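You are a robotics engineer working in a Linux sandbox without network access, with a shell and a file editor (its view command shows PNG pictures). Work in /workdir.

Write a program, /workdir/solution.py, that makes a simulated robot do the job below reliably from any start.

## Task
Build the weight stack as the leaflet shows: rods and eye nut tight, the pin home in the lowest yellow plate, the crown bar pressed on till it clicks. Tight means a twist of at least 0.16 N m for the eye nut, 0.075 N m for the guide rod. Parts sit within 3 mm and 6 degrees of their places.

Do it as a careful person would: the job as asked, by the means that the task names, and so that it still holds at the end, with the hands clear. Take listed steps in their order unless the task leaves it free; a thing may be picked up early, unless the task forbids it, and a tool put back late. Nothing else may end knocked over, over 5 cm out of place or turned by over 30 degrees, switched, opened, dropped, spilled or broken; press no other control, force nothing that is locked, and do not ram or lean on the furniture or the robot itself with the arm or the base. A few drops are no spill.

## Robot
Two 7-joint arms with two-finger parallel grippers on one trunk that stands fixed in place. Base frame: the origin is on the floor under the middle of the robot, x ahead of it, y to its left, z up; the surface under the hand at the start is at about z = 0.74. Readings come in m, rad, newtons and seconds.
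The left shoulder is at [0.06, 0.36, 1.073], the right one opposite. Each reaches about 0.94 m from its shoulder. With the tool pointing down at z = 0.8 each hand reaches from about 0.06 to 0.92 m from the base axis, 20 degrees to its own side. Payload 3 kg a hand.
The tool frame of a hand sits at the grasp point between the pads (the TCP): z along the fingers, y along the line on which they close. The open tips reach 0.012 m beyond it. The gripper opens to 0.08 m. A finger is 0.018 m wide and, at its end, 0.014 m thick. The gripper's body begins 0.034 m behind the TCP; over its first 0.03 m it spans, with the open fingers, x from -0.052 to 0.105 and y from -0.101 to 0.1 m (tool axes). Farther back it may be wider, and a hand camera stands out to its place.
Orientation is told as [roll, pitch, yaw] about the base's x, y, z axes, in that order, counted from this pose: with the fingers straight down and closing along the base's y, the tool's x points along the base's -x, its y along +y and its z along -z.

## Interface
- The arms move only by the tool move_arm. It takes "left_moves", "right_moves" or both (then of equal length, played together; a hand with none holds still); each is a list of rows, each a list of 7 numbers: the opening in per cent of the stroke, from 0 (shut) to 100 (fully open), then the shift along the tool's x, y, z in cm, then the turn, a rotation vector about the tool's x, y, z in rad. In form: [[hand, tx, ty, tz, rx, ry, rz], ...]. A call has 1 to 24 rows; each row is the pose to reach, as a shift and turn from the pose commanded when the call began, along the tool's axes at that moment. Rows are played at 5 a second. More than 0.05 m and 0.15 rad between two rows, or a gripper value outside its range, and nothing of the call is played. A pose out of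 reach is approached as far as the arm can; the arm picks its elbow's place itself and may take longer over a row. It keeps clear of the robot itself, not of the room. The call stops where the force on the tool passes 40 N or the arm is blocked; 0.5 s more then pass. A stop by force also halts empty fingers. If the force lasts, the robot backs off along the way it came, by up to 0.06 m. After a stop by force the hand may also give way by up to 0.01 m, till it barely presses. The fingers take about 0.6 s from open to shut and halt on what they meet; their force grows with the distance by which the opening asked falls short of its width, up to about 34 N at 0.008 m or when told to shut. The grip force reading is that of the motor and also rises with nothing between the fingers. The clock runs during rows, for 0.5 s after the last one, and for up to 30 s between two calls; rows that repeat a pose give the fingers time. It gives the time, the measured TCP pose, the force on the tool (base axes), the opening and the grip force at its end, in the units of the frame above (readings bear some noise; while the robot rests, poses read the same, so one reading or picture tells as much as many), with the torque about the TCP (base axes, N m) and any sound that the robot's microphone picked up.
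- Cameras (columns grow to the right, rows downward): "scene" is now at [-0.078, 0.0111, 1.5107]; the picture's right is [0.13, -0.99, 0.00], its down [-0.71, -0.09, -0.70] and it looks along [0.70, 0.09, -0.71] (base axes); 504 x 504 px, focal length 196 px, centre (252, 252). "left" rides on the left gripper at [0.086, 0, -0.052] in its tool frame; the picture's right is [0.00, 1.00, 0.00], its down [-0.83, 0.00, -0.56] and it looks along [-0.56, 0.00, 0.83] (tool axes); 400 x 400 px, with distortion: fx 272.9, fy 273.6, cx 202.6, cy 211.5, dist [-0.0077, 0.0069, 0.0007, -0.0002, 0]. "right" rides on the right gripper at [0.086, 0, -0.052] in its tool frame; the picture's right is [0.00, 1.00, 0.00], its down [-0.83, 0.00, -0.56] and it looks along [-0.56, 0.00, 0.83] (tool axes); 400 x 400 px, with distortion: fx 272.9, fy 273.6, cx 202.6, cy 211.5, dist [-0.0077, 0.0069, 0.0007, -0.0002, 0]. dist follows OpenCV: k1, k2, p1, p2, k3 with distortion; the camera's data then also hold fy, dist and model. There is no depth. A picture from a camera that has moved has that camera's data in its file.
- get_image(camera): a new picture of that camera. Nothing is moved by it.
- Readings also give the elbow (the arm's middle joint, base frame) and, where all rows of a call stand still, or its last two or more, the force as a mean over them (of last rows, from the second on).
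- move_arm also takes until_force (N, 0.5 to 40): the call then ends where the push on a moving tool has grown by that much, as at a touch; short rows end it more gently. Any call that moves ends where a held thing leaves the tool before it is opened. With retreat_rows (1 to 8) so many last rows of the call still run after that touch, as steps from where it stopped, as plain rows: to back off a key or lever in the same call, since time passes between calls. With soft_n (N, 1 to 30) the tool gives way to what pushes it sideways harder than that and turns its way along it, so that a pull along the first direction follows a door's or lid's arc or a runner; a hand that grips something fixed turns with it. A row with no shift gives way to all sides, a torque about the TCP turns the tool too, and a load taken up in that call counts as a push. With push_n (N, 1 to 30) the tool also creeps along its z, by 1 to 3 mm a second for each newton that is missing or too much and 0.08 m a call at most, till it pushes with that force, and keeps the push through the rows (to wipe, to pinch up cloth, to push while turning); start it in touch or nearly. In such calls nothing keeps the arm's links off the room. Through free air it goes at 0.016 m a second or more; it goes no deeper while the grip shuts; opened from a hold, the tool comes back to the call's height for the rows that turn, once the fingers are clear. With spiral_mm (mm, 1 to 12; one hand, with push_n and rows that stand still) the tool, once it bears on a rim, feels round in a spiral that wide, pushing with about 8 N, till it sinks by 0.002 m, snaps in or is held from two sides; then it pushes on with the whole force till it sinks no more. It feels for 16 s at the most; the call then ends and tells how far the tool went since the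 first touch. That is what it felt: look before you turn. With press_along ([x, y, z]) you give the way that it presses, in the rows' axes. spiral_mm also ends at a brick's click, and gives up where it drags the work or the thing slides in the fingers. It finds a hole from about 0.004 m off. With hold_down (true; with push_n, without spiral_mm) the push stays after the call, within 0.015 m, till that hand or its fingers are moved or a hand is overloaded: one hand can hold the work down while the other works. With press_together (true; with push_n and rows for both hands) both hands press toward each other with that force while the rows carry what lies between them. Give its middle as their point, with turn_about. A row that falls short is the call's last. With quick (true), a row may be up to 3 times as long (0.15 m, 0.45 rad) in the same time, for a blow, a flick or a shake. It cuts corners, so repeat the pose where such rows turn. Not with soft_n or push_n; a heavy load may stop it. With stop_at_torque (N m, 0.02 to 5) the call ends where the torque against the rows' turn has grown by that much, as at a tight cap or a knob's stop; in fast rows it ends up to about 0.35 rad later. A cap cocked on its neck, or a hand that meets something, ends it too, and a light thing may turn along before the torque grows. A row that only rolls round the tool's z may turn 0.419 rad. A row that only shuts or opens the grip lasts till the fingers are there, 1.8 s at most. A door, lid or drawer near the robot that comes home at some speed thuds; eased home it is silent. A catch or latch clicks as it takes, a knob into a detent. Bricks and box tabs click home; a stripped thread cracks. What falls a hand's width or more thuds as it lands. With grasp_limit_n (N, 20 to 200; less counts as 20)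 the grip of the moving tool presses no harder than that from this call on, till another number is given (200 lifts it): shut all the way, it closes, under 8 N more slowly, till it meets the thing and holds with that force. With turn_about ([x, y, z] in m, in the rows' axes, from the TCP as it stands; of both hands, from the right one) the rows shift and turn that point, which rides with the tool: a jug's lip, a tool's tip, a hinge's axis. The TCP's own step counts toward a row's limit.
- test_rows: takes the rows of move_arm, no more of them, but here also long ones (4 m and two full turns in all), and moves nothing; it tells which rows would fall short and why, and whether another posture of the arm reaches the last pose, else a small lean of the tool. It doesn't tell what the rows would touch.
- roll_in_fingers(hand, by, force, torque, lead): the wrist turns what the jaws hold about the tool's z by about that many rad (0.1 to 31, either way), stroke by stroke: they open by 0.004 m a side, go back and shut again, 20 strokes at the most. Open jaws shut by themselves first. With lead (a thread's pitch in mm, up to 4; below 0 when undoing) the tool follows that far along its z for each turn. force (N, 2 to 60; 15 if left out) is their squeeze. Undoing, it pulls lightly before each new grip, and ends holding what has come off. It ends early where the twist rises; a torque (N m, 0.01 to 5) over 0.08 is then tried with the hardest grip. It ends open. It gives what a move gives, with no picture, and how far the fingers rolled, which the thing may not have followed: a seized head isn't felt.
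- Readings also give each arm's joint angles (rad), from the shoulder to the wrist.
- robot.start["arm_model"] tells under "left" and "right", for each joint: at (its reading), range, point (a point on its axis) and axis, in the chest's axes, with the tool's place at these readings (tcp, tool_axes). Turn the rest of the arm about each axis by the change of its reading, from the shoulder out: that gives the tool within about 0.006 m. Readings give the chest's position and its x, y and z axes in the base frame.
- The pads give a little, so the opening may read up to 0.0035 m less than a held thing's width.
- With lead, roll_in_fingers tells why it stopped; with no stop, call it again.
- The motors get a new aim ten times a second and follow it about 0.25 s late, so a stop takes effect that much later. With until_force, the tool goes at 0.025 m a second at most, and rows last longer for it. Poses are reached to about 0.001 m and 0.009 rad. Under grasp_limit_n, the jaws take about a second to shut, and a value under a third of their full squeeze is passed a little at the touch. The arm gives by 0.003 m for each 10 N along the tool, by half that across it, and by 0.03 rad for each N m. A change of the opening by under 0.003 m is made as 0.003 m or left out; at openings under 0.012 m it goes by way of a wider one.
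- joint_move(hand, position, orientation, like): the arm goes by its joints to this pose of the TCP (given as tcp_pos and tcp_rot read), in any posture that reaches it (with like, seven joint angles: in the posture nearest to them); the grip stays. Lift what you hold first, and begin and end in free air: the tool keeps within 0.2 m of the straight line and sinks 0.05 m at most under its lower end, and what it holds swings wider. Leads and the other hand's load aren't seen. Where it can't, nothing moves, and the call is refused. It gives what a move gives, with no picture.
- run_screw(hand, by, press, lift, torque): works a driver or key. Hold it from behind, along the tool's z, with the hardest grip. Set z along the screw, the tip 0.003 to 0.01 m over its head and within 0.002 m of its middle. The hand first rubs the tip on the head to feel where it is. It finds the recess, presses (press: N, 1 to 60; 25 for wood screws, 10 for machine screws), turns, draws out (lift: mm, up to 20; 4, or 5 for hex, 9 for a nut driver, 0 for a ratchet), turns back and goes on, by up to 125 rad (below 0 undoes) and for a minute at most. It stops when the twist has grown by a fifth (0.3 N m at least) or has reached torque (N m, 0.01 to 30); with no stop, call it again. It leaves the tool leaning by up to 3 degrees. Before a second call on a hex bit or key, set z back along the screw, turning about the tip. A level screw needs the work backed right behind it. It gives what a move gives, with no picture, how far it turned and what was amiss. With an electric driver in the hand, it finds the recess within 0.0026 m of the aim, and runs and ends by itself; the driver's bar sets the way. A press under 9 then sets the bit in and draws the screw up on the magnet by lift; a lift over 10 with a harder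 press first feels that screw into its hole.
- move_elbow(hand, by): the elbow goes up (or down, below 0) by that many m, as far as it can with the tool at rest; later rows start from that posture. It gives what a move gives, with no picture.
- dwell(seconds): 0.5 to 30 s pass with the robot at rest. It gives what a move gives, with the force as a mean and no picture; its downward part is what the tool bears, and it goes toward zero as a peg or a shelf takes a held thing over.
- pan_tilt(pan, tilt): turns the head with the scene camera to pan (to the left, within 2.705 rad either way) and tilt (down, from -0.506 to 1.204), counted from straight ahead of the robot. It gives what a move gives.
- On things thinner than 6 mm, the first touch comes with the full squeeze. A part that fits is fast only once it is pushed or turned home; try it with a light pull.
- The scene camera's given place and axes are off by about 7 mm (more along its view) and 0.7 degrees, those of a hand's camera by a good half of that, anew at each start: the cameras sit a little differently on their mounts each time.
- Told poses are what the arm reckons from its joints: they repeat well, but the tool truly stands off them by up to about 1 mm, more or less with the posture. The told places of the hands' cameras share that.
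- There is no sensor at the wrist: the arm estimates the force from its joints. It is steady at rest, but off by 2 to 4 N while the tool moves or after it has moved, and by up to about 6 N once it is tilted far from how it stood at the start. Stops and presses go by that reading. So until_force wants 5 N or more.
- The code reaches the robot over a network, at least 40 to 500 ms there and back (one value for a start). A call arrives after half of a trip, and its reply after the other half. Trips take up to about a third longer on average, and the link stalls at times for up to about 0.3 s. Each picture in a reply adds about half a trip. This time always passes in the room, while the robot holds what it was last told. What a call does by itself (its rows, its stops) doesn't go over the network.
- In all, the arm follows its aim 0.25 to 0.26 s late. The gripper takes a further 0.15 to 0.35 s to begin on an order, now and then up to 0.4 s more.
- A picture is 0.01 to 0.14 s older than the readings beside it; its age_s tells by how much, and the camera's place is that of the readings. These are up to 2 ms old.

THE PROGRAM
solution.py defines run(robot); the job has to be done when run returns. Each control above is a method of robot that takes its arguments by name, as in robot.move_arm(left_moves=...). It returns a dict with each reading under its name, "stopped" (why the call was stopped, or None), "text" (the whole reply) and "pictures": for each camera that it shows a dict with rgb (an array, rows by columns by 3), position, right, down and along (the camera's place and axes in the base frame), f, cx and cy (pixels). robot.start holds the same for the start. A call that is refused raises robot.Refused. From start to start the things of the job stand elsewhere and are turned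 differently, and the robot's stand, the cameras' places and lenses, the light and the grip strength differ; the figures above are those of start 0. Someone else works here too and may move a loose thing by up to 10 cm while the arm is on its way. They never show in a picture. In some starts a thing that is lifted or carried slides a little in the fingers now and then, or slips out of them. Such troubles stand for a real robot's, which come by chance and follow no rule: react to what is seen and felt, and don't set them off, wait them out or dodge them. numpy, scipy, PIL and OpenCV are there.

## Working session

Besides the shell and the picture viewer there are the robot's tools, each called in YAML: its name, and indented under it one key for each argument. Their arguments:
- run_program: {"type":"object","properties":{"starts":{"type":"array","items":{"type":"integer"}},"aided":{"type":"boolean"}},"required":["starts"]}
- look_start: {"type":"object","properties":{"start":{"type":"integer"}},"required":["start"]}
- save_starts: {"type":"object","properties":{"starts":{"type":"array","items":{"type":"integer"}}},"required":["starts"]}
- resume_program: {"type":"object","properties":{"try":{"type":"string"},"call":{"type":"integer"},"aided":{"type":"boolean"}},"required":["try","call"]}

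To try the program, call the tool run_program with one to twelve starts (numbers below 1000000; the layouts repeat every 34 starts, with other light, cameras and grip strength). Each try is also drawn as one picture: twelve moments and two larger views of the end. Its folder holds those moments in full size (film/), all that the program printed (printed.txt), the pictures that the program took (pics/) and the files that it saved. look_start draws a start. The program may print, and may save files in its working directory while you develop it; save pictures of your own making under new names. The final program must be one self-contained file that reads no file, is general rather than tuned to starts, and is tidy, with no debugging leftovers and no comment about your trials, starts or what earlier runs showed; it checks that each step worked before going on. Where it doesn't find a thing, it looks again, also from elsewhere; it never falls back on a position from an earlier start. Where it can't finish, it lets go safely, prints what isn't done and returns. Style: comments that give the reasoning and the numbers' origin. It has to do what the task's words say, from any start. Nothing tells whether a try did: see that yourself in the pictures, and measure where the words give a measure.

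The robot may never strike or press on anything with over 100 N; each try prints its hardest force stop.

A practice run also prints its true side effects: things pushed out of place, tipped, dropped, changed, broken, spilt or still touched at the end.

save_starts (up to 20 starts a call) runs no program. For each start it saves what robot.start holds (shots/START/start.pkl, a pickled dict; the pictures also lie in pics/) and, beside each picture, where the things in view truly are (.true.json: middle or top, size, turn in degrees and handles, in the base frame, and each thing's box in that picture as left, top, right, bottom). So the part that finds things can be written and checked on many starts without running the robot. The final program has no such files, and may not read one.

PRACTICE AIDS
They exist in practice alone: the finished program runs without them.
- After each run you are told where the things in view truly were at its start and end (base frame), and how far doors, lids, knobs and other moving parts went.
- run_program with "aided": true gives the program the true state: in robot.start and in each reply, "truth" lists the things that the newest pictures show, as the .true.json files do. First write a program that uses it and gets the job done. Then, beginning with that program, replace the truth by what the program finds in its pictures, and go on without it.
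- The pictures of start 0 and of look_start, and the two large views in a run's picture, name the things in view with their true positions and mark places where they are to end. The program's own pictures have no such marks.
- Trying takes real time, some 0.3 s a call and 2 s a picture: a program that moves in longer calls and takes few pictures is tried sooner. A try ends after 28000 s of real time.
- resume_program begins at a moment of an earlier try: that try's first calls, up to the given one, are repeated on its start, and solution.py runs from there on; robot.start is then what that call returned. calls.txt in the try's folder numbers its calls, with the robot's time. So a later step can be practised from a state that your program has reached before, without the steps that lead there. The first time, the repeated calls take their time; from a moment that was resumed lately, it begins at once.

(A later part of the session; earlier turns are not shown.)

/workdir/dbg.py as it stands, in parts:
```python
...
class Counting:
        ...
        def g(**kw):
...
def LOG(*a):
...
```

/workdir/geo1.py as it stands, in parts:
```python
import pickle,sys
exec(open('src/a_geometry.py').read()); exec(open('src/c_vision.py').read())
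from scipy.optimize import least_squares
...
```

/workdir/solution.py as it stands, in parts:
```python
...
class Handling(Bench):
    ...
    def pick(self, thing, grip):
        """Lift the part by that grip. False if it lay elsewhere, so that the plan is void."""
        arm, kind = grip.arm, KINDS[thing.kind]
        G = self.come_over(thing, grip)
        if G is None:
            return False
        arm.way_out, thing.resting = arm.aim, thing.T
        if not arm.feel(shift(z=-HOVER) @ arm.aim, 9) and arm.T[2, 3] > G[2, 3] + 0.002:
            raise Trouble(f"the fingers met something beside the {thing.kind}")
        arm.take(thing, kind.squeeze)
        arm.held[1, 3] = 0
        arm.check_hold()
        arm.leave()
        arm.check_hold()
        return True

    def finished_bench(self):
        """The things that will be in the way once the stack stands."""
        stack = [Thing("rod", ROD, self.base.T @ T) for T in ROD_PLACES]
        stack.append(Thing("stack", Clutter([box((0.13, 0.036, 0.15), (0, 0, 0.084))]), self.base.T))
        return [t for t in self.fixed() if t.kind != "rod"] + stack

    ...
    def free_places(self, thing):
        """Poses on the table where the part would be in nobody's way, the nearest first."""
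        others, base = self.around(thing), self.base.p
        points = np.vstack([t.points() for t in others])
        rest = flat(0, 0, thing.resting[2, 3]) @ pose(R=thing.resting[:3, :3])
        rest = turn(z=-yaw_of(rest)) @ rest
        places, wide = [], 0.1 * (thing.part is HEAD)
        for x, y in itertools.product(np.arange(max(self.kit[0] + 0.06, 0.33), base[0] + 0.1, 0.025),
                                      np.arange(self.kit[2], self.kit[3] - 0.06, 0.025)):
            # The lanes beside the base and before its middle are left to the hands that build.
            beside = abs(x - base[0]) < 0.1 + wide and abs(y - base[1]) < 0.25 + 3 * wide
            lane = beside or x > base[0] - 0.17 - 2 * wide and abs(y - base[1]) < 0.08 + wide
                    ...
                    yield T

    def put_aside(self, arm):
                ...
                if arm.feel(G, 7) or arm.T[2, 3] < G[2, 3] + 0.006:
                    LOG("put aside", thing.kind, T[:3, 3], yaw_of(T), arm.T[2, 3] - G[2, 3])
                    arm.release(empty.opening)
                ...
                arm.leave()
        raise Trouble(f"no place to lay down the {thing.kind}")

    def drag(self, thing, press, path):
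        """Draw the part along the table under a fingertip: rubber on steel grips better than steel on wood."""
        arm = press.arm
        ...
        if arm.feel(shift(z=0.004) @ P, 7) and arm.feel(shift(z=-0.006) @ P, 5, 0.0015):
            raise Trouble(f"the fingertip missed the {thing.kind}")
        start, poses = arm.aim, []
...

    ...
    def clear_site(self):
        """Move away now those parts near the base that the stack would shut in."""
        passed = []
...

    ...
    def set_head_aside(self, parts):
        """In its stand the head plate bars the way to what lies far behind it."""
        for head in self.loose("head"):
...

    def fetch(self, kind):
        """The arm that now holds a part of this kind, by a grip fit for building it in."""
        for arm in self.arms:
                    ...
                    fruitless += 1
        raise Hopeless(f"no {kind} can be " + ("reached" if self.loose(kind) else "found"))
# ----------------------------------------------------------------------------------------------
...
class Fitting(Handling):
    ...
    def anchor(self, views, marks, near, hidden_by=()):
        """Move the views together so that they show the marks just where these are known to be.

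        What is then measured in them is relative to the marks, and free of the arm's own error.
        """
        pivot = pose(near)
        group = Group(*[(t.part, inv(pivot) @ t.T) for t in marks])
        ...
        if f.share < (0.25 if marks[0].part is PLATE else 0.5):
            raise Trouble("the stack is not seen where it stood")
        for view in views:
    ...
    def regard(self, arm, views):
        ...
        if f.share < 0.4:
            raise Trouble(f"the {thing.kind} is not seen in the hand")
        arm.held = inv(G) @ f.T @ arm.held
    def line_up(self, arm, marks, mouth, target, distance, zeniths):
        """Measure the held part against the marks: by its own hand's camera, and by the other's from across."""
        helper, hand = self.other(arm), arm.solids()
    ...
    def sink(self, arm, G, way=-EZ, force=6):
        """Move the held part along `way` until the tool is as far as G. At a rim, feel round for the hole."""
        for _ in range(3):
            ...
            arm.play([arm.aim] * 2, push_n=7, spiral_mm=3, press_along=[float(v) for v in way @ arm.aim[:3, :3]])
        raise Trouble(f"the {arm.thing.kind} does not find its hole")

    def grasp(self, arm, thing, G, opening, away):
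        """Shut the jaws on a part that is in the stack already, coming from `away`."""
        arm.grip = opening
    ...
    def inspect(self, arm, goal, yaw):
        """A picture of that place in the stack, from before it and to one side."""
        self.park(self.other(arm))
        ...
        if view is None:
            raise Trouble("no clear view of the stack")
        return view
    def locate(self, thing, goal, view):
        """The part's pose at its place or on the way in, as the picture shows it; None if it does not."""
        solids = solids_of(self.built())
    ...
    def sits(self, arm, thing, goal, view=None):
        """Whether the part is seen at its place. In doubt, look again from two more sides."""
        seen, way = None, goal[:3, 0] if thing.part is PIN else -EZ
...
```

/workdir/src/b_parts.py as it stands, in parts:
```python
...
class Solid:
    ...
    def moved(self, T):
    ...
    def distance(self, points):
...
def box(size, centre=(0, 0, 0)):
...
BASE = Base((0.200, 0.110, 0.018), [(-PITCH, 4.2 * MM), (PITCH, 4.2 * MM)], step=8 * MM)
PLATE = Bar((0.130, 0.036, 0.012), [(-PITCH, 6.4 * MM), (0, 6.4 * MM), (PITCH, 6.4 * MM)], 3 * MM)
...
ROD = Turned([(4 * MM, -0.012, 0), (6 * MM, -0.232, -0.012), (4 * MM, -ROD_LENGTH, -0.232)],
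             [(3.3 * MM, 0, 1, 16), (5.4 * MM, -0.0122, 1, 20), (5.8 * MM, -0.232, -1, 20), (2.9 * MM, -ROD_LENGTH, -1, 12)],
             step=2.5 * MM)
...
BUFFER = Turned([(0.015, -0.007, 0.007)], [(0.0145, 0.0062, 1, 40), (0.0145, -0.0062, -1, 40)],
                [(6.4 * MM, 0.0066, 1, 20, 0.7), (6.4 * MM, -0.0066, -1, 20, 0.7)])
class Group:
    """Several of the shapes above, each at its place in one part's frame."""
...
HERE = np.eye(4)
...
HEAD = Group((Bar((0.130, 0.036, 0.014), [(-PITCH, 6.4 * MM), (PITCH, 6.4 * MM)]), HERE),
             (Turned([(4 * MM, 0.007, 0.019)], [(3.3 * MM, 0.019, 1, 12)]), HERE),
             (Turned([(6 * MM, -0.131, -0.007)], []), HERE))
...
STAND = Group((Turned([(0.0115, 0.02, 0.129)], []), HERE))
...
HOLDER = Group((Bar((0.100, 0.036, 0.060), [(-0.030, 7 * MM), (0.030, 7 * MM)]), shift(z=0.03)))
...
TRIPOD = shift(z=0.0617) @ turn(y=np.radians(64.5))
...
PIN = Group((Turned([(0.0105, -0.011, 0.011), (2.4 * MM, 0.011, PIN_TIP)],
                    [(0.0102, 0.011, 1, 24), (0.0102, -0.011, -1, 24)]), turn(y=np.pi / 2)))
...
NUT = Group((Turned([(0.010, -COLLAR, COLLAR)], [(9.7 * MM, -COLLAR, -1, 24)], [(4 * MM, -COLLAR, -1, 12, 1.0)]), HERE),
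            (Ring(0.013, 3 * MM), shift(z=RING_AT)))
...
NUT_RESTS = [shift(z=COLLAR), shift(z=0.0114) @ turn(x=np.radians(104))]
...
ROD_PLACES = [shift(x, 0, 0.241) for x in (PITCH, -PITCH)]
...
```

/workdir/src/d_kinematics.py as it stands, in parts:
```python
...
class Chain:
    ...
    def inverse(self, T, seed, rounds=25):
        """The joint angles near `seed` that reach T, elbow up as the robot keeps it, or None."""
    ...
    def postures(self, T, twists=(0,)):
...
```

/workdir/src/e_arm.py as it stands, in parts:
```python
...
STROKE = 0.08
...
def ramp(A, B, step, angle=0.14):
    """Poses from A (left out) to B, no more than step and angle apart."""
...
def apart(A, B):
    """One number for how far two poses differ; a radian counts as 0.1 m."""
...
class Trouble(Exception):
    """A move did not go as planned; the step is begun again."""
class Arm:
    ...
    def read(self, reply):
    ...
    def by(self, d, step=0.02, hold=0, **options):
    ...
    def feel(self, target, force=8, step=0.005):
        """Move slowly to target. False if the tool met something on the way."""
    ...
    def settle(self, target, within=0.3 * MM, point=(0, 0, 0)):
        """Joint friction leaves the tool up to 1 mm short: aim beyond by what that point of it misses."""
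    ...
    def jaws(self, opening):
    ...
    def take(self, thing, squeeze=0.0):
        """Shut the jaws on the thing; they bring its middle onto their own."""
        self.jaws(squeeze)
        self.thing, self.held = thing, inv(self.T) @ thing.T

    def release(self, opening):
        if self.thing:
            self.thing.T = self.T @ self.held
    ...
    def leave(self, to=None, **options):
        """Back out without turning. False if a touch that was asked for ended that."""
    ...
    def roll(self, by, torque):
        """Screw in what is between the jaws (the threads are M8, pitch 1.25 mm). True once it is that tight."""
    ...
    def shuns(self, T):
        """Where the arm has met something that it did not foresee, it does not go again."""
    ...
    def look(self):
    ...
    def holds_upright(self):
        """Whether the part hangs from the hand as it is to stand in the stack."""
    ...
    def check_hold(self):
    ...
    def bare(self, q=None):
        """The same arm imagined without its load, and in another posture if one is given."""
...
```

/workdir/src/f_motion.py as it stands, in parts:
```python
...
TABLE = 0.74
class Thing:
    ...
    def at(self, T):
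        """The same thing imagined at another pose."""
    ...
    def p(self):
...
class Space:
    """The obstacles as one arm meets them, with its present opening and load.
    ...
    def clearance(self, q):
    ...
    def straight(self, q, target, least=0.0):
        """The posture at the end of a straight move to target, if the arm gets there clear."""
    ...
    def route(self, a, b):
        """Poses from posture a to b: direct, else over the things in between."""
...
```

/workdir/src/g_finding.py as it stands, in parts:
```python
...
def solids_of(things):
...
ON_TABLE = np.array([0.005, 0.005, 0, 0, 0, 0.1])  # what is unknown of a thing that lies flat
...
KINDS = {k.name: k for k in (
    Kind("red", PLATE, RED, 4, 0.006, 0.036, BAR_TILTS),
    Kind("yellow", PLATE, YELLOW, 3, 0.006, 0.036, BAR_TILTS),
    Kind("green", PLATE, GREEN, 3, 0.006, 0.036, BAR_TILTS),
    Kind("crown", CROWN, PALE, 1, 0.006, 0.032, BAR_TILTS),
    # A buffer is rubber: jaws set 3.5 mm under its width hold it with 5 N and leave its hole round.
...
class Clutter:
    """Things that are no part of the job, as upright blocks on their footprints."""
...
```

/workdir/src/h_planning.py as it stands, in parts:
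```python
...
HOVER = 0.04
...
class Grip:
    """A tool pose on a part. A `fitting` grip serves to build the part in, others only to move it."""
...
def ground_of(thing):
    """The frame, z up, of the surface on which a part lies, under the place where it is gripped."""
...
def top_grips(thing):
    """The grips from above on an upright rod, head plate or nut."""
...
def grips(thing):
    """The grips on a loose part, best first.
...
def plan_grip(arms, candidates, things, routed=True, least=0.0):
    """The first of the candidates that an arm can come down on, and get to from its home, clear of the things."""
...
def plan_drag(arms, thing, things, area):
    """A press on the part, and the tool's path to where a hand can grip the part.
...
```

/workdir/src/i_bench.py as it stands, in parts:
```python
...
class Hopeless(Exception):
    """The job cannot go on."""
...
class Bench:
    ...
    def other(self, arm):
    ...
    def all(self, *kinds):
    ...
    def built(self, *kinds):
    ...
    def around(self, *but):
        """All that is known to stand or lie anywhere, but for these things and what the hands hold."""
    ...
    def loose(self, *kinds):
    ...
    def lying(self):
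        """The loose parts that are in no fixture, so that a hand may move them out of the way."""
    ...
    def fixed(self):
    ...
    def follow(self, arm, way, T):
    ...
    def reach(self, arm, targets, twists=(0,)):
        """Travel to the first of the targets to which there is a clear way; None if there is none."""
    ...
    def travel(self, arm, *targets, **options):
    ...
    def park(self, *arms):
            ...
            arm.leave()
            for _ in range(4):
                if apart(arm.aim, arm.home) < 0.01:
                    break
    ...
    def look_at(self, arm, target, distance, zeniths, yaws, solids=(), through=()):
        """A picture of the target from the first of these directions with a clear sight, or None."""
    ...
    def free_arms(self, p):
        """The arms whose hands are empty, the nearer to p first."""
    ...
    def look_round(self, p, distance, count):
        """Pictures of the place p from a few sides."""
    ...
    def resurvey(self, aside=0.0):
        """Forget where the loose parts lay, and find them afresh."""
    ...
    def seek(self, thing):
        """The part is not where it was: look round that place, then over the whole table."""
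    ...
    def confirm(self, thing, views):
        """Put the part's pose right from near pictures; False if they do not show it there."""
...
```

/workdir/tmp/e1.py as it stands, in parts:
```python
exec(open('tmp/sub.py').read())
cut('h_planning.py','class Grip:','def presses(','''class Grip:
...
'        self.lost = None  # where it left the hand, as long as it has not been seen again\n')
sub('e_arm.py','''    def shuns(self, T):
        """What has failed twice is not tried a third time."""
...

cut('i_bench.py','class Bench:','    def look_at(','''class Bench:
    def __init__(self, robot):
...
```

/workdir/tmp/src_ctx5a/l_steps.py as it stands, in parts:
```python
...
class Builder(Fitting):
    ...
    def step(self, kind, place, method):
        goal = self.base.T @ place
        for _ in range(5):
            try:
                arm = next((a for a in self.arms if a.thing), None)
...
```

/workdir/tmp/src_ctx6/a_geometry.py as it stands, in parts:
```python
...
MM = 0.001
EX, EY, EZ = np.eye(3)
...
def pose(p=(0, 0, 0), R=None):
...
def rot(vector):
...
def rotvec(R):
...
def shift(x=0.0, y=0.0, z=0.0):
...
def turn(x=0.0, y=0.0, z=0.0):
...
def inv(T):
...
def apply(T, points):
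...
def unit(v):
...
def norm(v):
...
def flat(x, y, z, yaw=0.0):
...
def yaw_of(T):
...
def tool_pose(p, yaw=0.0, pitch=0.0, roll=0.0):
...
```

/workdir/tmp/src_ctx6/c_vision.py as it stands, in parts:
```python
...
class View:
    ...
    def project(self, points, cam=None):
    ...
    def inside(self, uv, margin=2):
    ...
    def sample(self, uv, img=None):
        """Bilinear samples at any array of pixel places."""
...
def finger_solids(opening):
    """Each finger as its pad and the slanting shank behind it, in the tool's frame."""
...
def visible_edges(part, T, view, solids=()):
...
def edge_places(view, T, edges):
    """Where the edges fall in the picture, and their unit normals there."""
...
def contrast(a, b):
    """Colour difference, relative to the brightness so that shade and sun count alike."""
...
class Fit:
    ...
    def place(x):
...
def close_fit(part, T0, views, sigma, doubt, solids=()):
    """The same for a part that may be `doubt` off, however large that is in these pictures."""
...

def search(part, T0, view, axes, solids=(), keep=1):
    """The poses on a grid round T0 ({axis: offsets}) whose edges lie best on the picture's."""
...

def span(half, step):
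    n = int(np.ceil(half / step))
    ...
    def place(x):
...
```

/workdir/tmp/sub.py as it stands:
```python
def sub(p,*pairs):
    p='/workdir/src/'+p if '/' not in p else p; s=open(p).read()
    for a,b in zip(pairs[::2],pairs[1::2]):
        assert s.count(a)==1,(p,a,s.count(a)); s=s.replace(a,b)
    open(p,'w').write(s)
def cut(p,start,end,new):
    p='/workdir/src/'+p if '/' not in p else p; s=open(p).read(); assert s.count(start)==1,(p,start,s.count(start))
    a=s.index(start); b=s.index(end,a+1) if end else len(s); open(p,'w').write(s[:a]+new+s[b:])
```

```bash
cd /workdir; cat > src/j_handling.py <<'EOF'
# ----------------------------------------------------------------------------------------------
# Fetching parts
# ----------------------------------------------------------------------------------------------
class Handling(Bench):
    def come_over(self, thing, grip):
        """Bring the hand over the grip and look. Returns the grip's pose as the part truly lies, or None."""
        arm, was = grip.arm, thing.T
        # Polished steel needs pictures from several sides, and an awkward grip may face away.
        awkward = thing.part is NUT or thing.askew or not grip.fitting
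        views = self.look_round(thing.points()[:, :3].mean(0), 0.24 if thing.part is ROD else 0.18, 2) if awkward else []
        self.park(self.other(arm))
        arm.grip = grip.opening
        self.travel(arm, grip.hover @ grip.T)
        if not self.confirm(thing, views + [arm.look()]):
            self.seek(thing)
            return None
        G = (pose(thing.p - was[:3, 3]) if thing.part is BUFFER and not thing.askew else thing.T @ inv(was)) @ grip.T
        space = self.space(arm, thing)
        above = space.straight(arm.q, grip.hover @ G, -0.002)
        if apart(G, grip.T) > 0.03 or above is None or space.straight(above, G, -0.002) is None:
            LOG("void", thing.kind, apart(G, grip.T), above is None)
            arm.failures += [grip.T] * (apart(G, grip.T) < 0.004)
            return None
        return G

    def come_over_standing(self, thing, grip):
        """The same for a rod or the head plate. These are tall, so they take a picture from either side."""
        arm, views = grip.arm, []
        self.park(self.other(arm))
        arm.grip = grip.opening
        for y in (-0.04, 0.04):
            if self.reach(arm, [shift(z=0.07) @ grip.T @ shift(y=k * y) for k in (1, 0.5, 0)]) is not None:
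                views.append(arm.look())
        ground = flat(*thing.p[:2], TABLE)
        beside = [t for t in self.fixed() if t.part in (HOLDER, STAND, ROD) and t is not thing and norm((t.p - thing.p)[:2]) < 0.07]
        if not views:
            raise Trouble(f"no clear way to the {thing.kind}")
        f = close_fit(Group(*[(t.part, inv(ground) @ t.T) for t in beside + [thing]]), ground, views, ON_TABLE, 0.003)
        own = close_fit(thing.part, f.T @ inv(ground) @ thing.T, views, [0.002] * 3 + [0.01, 0.01, 0.05], 0.002,
                        solids_of(beside))
        LOG("fixture", thing.kind, f.share, own.share, (own.T[:3, 3] - thing.p) * 1000, rotvec(inv(thing.T) @ own.T))
        if own.share < 0.45:
            self.seek(thing)
            return None
        G = pose(own.T[:3, 3], rot(rotvec(own.T @ inv(thing.T)) * EZ)) @ pose(-thing.p) @ grip.T
        thing.T = own.T
        return G

    def pick(self, thing, grip):
        """Lift the part by that grip. False if it lay elsewhere, so that the plan is void."""
        arm = grip.arm
        G = self.come_over_standing(thing, grip) if thing.standing else self.come_over(thing, grip)
        if G is None:
            return False
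        arm.settle(grip.hover @ G, 0.5 * MM)
        arm.way_out, thing.resting = arm.aim, thing.T
        # The holder is 48 mm deep, the stand's tube as long as the stem.
        lift = {ROD: 0.075, HEAD: 0.15}[thing.part] if thing.standing and not thing.upended else HOVER
        if not arm.feel(inv(grip.hover) @ arm.aim, 9) and arm.T[2, 3] > G[2, 3] + 0.002:
            arm.failures.append(grip.T)
            raise Trouble(f"the fingers met something beside the {thing.kind}")
        arm.take(thing, KINDS[thing.kind].squeeze)
        arm.check_hold()
        arm.leave(pose(lift / HOVER * grip.hover[:3, 3]) @ arm.aim)
        arm.check_hold()
        return True

    def finished_bench(self):
        """The things that will be in the way once the stack stands."""
        stack = [Thing("rod", ROD, self.base.T @ T) for T in ROD_PLACES]
        stack.append(Thing("stack", Clutter([box((0.13, 0.036, 0.15), (0, 0, 0.084))]), self.base.T))
        return [t for t in self.fixed() if t.kind != "rod"] + stack

    def handy(self, thing, things):
        return plan_grip(self.arms, [g for g in grips(thing) if g.fitting], things + [thing], False) is not None

    def free_places(self, thing, rest, away):
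        """Poses on the table where the part would be in nobody's way, the nearest first."""
        base, wide = self.base.p, 0.1 * (thing.part in (ROD, HEAD))
        points, places = np.vstack([t.points() for t in self.around(thing)]), []
        for x, y in itertools.product(np.arange(max(self.kit[0] + 0.06, 0.33) + wide / 2, base[0] + 0.1, 0.025),
                                      np.arange(self.kit[2], self.kit[3] - 0.06 - wide, 0.025)):
            # The lanes beside the base and before its middle are left to the hands that build.
            beside = abs(x - base[0]) < 0.1 + wide and abs(y - base[1]) < 0.25 + 3 * wide
            lane = beside or x > base[0] - 0.17 - 2 * wide and abs(y - base[1]) < 0.08 + wide
            crowding = any(np.hypot(x - p[0], y - p[1]) < 0.2 for p in away)
            places.append((np.hypot(x - thing.p[0], y - thing.p[1]) + lane + crowding + 0.5 * max(0, x - base[0] + 0.1), x, y))
        for _, x, y in sorted(places):
            near = points[np.hypot(points[:, 0] - x, points[:, 1] - y) < 0.13 + wide]
            for yaw in np.array([0, 4, 1, -1, 3, 5, 2, -2]) * np.pi / 4:
                T = flat(x, y, TABLE, yaw) @ rest
                if all((s.moved(T).distance(near[:, :3]) - near[:, 3]).min(initial=1) > 0.028 for s in thing.bulk):
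                    yield T

    def put_aside(self, arm, away=()):
        """Lay down what the hand holds, well away from these places, where the right grip can take it again."""
        thing, later, early = arm.thing, self.finished_bench() + self.lying(), 0
        if thing.part is HEAD and arm.holds_upright():
            rest = TRIPOD @ turn(z=np.pi * (arm.held[0, 0] > 0))  # the camera's end up
        elif thing.part is NUT and arm.holds_upright():
            rest = NUT_RESTS[0]
        else:  # the head plate's edge keeps its stem 12 mm off the table
            rest = shift(z=0.012 * (thing.part is HEAD)) @ inv(ground_of(thing.at(thing.resting))) @ thing.resting
        empty = Space(arm, self.around(), min(STROKE, arm.opening + 0.012))
        for choosy in (True, False):
            for T in itertools.islice(self.free_places(thing, rest, away), 500):
                G = T @ inv(arm.held)
                if empty.hand(G) < -0.002 or not any(empty.clearance(q) > -0.002 for q in arm.chain.postures(G)):
                    continue
                if choosy and not self.handy(thing.at(T), later) or self.reach(arm, [shift(z=HOVER) @ G]) is None:
                    continue
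                arm.way_out = arm.aim
                down = arm.feel(G, 7) or arm.T[2, 3] < G[2, 3] + 0.006
                LOG("put aside", thing.kind, T[:3, 3], yaw_of(T), arm.T[2, 3] - G[2, 3], choosy)
                # If it touches too soon at a second place too, it hangs askew in the hand and is let down there.
                if down or early:
                    arm.release(empty.opening)
                    thing.T, thing.lost = T, None if down else T[:3, 3]
                    arm.leave()
                    return None if down else self.seek(thing)
                early, away = True, [*away, T[:3, 3]]
                arm.leave()
                arm.failures += [shift(z=HOVER) @ G]
        raise Trouble(f"no place to lay down the {thing.kind}")

    def drag(self, thing, press, path):
        """Draw the part along the table under a fingertip: rubber on steel grips better than steel on wood."""
        arm = press.arm
        P = self.come_over(thing, press)
        if P is None:
            return
        arm.settle(press.hover @ P, 0.6 * MM)
        arm.way_out = arm.aim
        LOG("drag", thing.kind, arm.side, thing.p, path[-1][1][:3, 3], press.opening, press.T[:3, 2])
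        if arm.feel(shift(z=0.004) @ P, 7) and arm.feel(shift(z=-0.006) @ P, 5, 0.0015):
            arm.failures.append(press.T)
            raise Trouble(f"the fingertip missed the {thing.kind}")
        start, poses = arm.aim, []
        for tool, _ in path:
            poses += ramp(poses[-1] if poses else start, pose(tool[:3, 3] - press.T[:3, 3]) @ start, 0.005)
        arm.way_out, thing.lost = None, (thing.p + path[-1][1][:3, 3]) / 2
        try:
            arm.play(poses + poses[-1:], push_n=8, press_along=[float(v) for v in -start[2, :3]])
        finally:
            arm.failures.append(press.T)  # should the part not have moved, the next try is another one
            arm.by(HOVER * EZ)
        self.seek(thing)

    def topple(self, thing):
        """Push a part that has come to stand on an edge over onto its side. False if no hand can."""
        across = unit(thing.T[:3, 1 if thing.part in (PIN, HEAD) else 2] * (1, 1, 0))
        points = thing.points()[:, :3]
        top = points[points[:, 2] > thing.top - 0.008].mean(0)
        for way, pitch, yaw in itertools.product((across, -across), (0, 0.3), np.arange(4) * np.pi / 2):
            G = tool_pose(top + 0.008 * EZ - 0.04 * way, np.arctan2(way[1], way[0]) + yaw, pitch)
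            push = plan_grip(self.arms, [Grip(G, (0.0,), 0, False)], self.around())
            if push is None:
                continue
            arm, end = push.arm, pose(0.055 * way) @ G
            if Space(arm, self.around(thing), 0.0).straight(arm.chain.inverse(G, push.above), end) is not None:
                self.park(self.other(arm))
                arm.grip = 0.0
                self.travel(arm, push.hover @ G)
                arm.way_out, thing.lost = arm.aim, thing.p
                if arm.feel(G, 7):
                    arm.feel(end, 10)
                arm.failures.append(G)
                arm.leave(push.hover @ arm.aim)
                self.seek(thing)
                return True
        return False

    def shift_part(self, thing, away=()):
        """One move that makes the part easier to take, or takes it away from these places. False if there is none."""
        grip = None if thing.standing else plan_grip(self.arms, grips(thing), self.around())
        if grip:
            if self.pick(thing, grip):
                self.put_aside(grip.arm, away)
            return True
        neighbours = sorted((t for t in self.lying() if t is not thing and len(away) < 2), key=lambda t: norm(t.p - thing.p))
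        grip = plan_grip(self.arms, grips(thing), self.fixed() + [thing])
        for t in neighbours if grip else []:
            q = grip.arm.chain.inverse(grip.T, grip.above)
            if Space(grip.arm, [t], grip.opening).clearance(q) < 0 and self.shift_part(t, [*away, thing.p]):
                return True
        if thing.upended:
            return self.topple(thing)
        plan = plan_drag(self.arms, thing, self.around(thing), self.kit)
        if neighbours and (plan is None or not plan[2]):
            free = plan_drag(self.arms, thing, self.fixed(), self.kit)
            for t in neighbours if free and (plan is None or free[2]) else []:
                points = t.points()[:, :3]
                in_path = any(s.distance(points).min() < 0.012 for _, T in free[1] for s in thing.at(T).solids())
                in_hand = any(Space(free[0].arm, [t], free[0].opening).hand(G) < 0 for G in (free[0].T, free[1][-1][0]))
                if (in_path or in_hand) and self.shift_part(t, [*away, thing.p]):
                    return True
        if plan:
            self.drag(thing, *plan[:2])
        return plan is not None

    def clear_site(self):
        """Move away now those parts near the base that the stack would shut in."""
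        passed = []
        for _ in range(30):
            later = self.finished_bench()
            shut_in = [t for t in self.lying() if t not in passed and abs(t.p[1] - self.base.p[1]) < 0.29]
            for thing in sorted(shut_in, key=lambda t: t.p[0]):
                if self.handy(thing, later) or not self.shift_part(thing):
                    passed.append(thing)
                else:
                    break
            else:
                return

    def set_head_aside(self, parts):
        """In its stand the head plate bars the way to what lies far behind it."""
        for head in self.loose("head"):
            behind = [t.p for t in parts if t is not head and norm((t.p - head.p)[:2]) < 0.25]
            grip = plan_grip(self.arms, grips(head), self.around()) if behind and head.T[2, 2] > 0.9 else None
            if grip:
                if self.pick(head, grip):
                    self.put_aside(grip.arm, behind)
                return True
        return False

    def fetch(self, kind):
        """The arm that now holds a part of this kind, by a grip fit for building it in."""
        for arm in self.arms:
            if arm.thing and arm.thing.kind == kind:
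                return arm
        fruitless = 0
        for _ in range(16):
            parts = sorted(self.loose(kind), key=lambda t: (t.standing, not t.askew, norm(t.p - self.base.p)))
            for thing in parts:
                grip = plan_grip(self.arms, [g for g in grips(thing) if g.fitting], self.around())
                if grip:
                    if self.pick(thing, grip):
                        return grip.arm
                    break
            else:
                if not any(self.shift_part(thing) for thing in parts) and not self.set_head_aside(parts):
                    if fruitless == 2:
                        break
                    self.resurvey((-0.07, 0.06)[fruitless])
                    fruitless += 1
        raise Hopeless(f"no {kind} can be " + ("reached" if self.loose(kind) else "found"))
EOF
cat > src/k_fitting.py <<'EOF'
# ----------------------------------------------------------------------------------------------
# Lining a held part up with its place, and seeing whether it got there
# ----------------------------------------------------------------------------------------------
class Fitting(Handling):
    latest = None  # the newest picture of the stack
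    drift = 0.0  # how far that showed the base plate from where it was known to be

    def anchor(self, views, marks, near, hidden_by=()):
        """Move the views together so that they show the marks just where these are known to be.

        What is then measured in them is relative to the marks, and free of the arm's own error.
        Returns the move from where the marks are known to be to where the arm finds them.
        """
        pivot = pose(near)
        group = Group(*[(t.part, inv(pivot) @ t.T) for t in marks])
        solids = solids_of(t for t in self.built() if all(t.T is not m.T for m in marks)) + list(hidden_by)
        f = close_fit(group, pivot, views, [0.002] * 3 + [0.002, 0.002, 0.01], 0.003, solids)
        LOG("anchor", f.share, f.count, (f.T[:3, 3] - near) * 1000, rotvec(f.T), f.spread[:3] * 1000)
        # The joints between plates of one colour do not show, nor the base's edges in the stack's shadow.
        if f.share < {PLATE: 0.25, BASE: 0.35}.get(marks[0].part, 0.45):
            raise Trouble("the stack is not seen where it stood")
        for view in views:
            view.cam, view.tool = pivot @ inv(f.T) @ view.cam, pivot @ inv(f.T) @ view.tool
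        return f.T @ inv(pivot)

    def regard(self, arm, views, shape=None, rolling=0.01):
        """Measure how the part sits in the hand. Between the pads it can slide and swing, and a round one roll."""
        thing, G = arm.thing, arm.T
        in_hand, solids = Group((shape or thing.part, arm.held)), solids_of(self.built())
        solids += [s.moved(G) for s in finger_solids(arm.opening)]
        slid = search(in_hand, G, views[0], {0: span(0.008, MM), 2: span(0.008, MM), 4: span(0.42, 0.03)}, solids)[0]
        fits = [close_fit(in_hand, P, views, (0.003, 0.001, 0.003, rolling, 0.05, 0.01), 0.002, solids) for P in (G, slid)]
        f = fits[1] if fits[1].share > fits[0].share + 0.05 else fits[0]
        LOG("regard", thing.kind, f.share, f.count, (inv(G) @ f.T)[:3, 3] * 1000, rotvec(inv(G) @ f.T), f.spread[:3] * 1000, f.spread[3:], fits[0].share)
        if f.share < 0.4:
            raise Trouble(f"the {thing.kind} is not seen in the hand")
        arm.held = inv(G) @ f.T @ arm.held

    def line_up(self, arm, marks, mouth, target, distance, zeniths, shape=None):
        """Measure the held part against the marks: by its own hand's camera, and by the other's from across."""
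        helper, hand = self.other(arm), arm.solids()
        load, views = [s.moved(arm.T) for s in arm.load], [arm.look()]
        found = self.anchor(views, marks, mouth, load)
        view = self.look_at(helper, target, distance, zeniths, -helper.sign * np.array([1.2, 1.0, 1.9, 0.8, 1.4]), hand)
        if view:
            self.anchor([view], marks, mouth, hand + load)
            views.insert(0, view)
        self.regard(arm, views, shape)
        self.park(helper)
        return found

    def meeting_place(self, arm):
        """Bring the held part upright to where the other hand can come down on it. Returns that hand's grip."""
        helper, thing, space = self.other(arm), arm.thing, self.space(arm)
        poses = []
        for back, y, z, yaw in itertools.product((0.12, 0.2), (0, -0.1, 0.1), (1.0, 0.93), np.arange(16) * np.pi / 8):
            G = pose((self.base.p[0] - back, arm.sign * y, z), rot(yaw * EZ) @ arm.held[:3, :3].T)
            poses.append((G[:3, 2] @ (-0.5, arm.sign, 0), len(poses), G))  # the fingers point across and ahead
        for _, _, G in sorted(poses):
            for q in arm.chain.postures(G, (0, 1.5, -1.5)) if not arm.shuns(G) and space.hand(G) >= 0 else []:
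                if q[5] < 0.35 or space.clearance(q) < 0:
                    continue
                there = thing.at(G @ arm.held)
                grip = plan_grip([helper], top_grips(there), self.around() + [arm.bare(q), there], least=-0.004)
                way = grip and space.route(arm.q, q)
                if way:
                    self.follow(arm, way, G)
                    return inv(there.T) @ grip.T, grip.opening
        raise Trouble(f"no room to pass the {thing.kind} over")

    def pass_over(self, arm):
        """A part that lay on its side is turned upright, and the other hand takes it from above."""
        helper, thing = self.other(arm), arm.thing
        self.park(helper, arm)
        on_part, opening = self.meeting_place(arm)
        arm.check_hold()
        top = apply(arm.T @ arm.held @ on_part, 0.02 * EZ)
        outward = np.arctan2(*(top - helper.chain.points[1])[1::-1])
        view = self.look_at(helper, top, 0.2, (0.9, 0.6, 1.2), outward + np.array([0, 0.5, -0.5, 1, -1]), arm.solids())
        views = [view] if view else []
        if views:
            self.regard(arm, views, rolling=0.05)
        helper.grip = opening
        self.travel(helper, arm.T @ arm.held @ on_part @ shift(z=-HOVER - 0.005))
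        self.regard(arm, [helper.look()] + views, rolling=0.05)
        thing.T = arm.T @ arm.held
        helper.settle(thing.T @ on_part @ shift(z=-0.03))
        helper.way_out = helper.aim
        if not helper.feel(helper.aim @ shift(z=0.03), 7):
            raise Trouble(f"the fingers met something beside the {thing.kind}")
        helper.take(thing)
        helper.check_hold()
        arm.thing, arm.way_out = None, arm.aim @ shift(z=-0.06)
        arm.jaws(arm.opening + 0.014)
        arm.leave()
        helper.leave()
        self.park(arm)
        helper.check_hold()
        return helper

    def sink(self, arm, G, way=-EZ, force=6):
        """Move the held part along `way` until the tool is as far as G. At a rim, feel round for the hole."""
        for _ in range(3):
            if arm.feel(pose(way * ((G[:3, 3] - arm.aim[:3, 3]) @ way)) @ arm.aim, force, 0.003):
                return
            if (G[:3, 3] - arm.T[:3, 3]) @ way < MM:
                return
            LOG("caught", arm.thing.kind, arm.T[:3, 3] - G[:3, 3], arm.force)
            arm.play([arm.aim] * 2, push_n=7, spiral_mm=3, press_along=[float(v) for v in way @ arm.aim[:3, :3]])
        raise Trouble(f"the {arm.thing.kind} does not find its hole")

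    def grasp(self, arm, thing, G, opening, away):
        """Shut the jaws on a part that is in the stack already, coming from `away`."""
        arm.grip = opening
        if apart(arm.aim, G) > 0.08:
            arm.leave()
            self.park(self.other(arm))
            self.travel(arm, pose(away) @ G, pose(1.5 * away) @ G)
        arm.way_out = pose(away) @ G
        if not arm.feel(G, 8):
            raise Trouble(f"the fingers met something beside the {thing.kind}")
        arm.take(thing)
        arm.check_hold()

    def inspect(self, goal, yaw):
        """A picture of that place in the stack, from before it and to one side."""
        height = goal[2, 3] - self.base.p[2]
        for arm in sorted(self.free_arms(goal[:3, 3]), key=lambda arm: norm(arm.T[:3, 3] - goal[:3, 3])):
            self.park(self.other(arm))
            view = self.look_at(arm, goal[:3, 3] - 0.35 * height * EZ, 0.17 + 0.5 * height, (1.0, 0.8, 0.6),
                                arm.sign * (yaw + np.array([0, 0.3, -0.3, 0.6])), through=self.built())
            if view:
                return view
        raise Trouble("no clear view of the stack")

    def locate(self, thing, goal, view):
        """The part's pose at its place or on the way in, as the picture shows it; None if it does not."""
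        solids = solids_of(self.built())
        try:
            found = self.anchor([view], [self.base] + self.built("rod"), goal[:3, 3], thing.at(goal).solids())
        except Trouble:
            self.drift = np.inf
            return None
        self.drift = apart(found @ self.base.T, self.base.T)
        # Its hole or its rods leave the part one way to go, so a single picture tells how far it is.
        if thing.part is PIN:
            fits = [self.hanging_pin(goal, view, T, solids) for T in (thing.T, None)]
        else:
            highest = 0.013 if thing.part in (ROD, NUT) else ROD_PLACES[0][2, 3] + self.base.p[2] - goal[2, 3]
            play = (0.4 * MM, 0.4 * MM, 0.003, 0.01, 0.02, 0.1 if thing.part is NUT else 0.01)
            starts = [search(thing.part, goal @ turn(z=a), view, {2: np.arange(0, highest, MM)}, solids)[0]
                      for a in np.arange(0, np.pi, 0.2 if thing.part is NUT else 4)]
            fits = [close_fit(thing.part, T, [view], play, 0.002, solids) for T in [thing.T] + starts]
        f = fits[0] if fits[0].share > 0.7 else max(fits, key=lambda f: f.share)
        LOG("locate", thing.kind, f.share, f.count, (inv(goal) @ f.T)[:3, 3] * 1000, rotvec(inv(goal) @ f.T), f.spread[:3] * 1000, fits[0].share)
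        return f.T if f.share > 0.5 else None

    def hanging_pin(self, goal, view, T, solids, outs=np.arange(0, 0.035, 0.002)):
        """Fit the pin, from the pose T if one is given. Part way in, it swings about its hole's mouth."""
        mouth = goal @ shift(x=0.011)
        if T is None:
            poses = [mouth @ turn(z=yaw) @ turn(y=-droop) @ shift(x=-0.011 - out) for out in outs
                     for droop in np.arange(0, 0.02 + 14 * out, 0.03) for yaw in span(10 * out, 0.04)]
            T = best_poses(PIN, mouth @ shift(x=-0.011 - np.mean(outs)), np.array(poses), view, solids)[0]
        hinged = Group((PIN, inv(mouth) @ T))
        f = close_fit(hinged, mouth, [view], (0.003, 0.3 * MM, 0.3 * MM, 0, 0.05, 0.05), 0.0015, solids)
        f.T = f.T @ inv(mouth) @ T
        return f

    def sits(self, thing, goal, view=None):
        """Whether the part is seen at its place. In doubt, look again from two more sides."""
        seen, way = None, goal[:3, 0] if thing.part is PIN else -EZ
        for yaw in [None] * (view is not None) + [-0.6, 0.4]:
            self.latest = view if yaw is None else self.inspect(goal, yaw)
            T = self.locate(thing, goal, self.latest)
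            if T is not None and (goal[:3, 3] - T[:3, 3]) @ way < 2 * MM:
                thing.T = pose(goal[:3, 3], T[:3, :3]) if thing.part is NUT else goal
                return True
            seen = seen if T is None else T
        thing.T, thing.entered = (thing.T, False) if seen is None else (seen, True)
        return False
EOF
cat > tmp/e2.py <<'EOF'
exec(open('tmp/sub.py').read())
cut('c_vision.py','def search(','def span(','''def best_poses(part, T0, poses, view, solids=()):
    """These poses, all near T0, ranked by how well the part's edges then lie on the picture's."""
    edges = visible_edges(part, T0, view, solids)
    if len(edges) < 8:
        return [T0]
    edges = edges[::max(1, len(edges) // 120)]
    _, normal = edge_places(view, T0, edges)
    uv = view.project(edges[:, :3] @ poses[:, :3, :3].transpose(0, 2, 1) + poses[:, None, :3, 3])
    strength = contrast(view.sample(uv + 1.5 * normal), view.sample(uv - 1.5 * normal))
    return poses[np.argsort(-(np.sqrt(np.minimum(strength, 0.6)) * view.inside(uv) * edges[:, 6]).sum(1))]


def search(part, T0, view, axes, solids=()):
    """The same for the poses on a grid round T0, given as {axis: offsets}."""
    grid = np.zeros((int(np.prod([len(a) for a in axes.values()])), 6))
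    grid[:, list(axes)] = list(itertools.product(*axes.values()))
    poses = np.tile(HERE, (len(grid), 1, 1))
    poses[:, :3, :3], poses[:, :3, 3] = Rotation.from_rotvec(grid[:, 3:]).as_matrix(), grid[:, :3]
    return best_poses(part, T0, T0 @ poses, view, solids)


''')
sub('e_arm.py','''        self.thing, self.held = thing, inv(self.T) @ thing.T
''','''        self.thing, self.held = thing, inv(self.T) @ thing.T
        axis = self.held[:3, 2] if thing.part in (ROD, HEAD, NUT) else np.zeros(3)
        self.held[1, 3] = axis[1] * (axis @ self.held[:3, 3])
''')
sub('i_bench.py','''            for _ in range(4):
                if apart(arm.aim, arm.home) < 0.01:''','''            for _ in range(5):
                if apart(arm.aim, arm.home) < 0.01:''')
EOF
python3 tmp/e2.py; grep -n "keep=" src/*.py; grep -n "search(" src/*.py | grep -v "\[0\]"
```

```text
src/c_vision.py:204:def search(part, T0, view, axes, solids=()):
```

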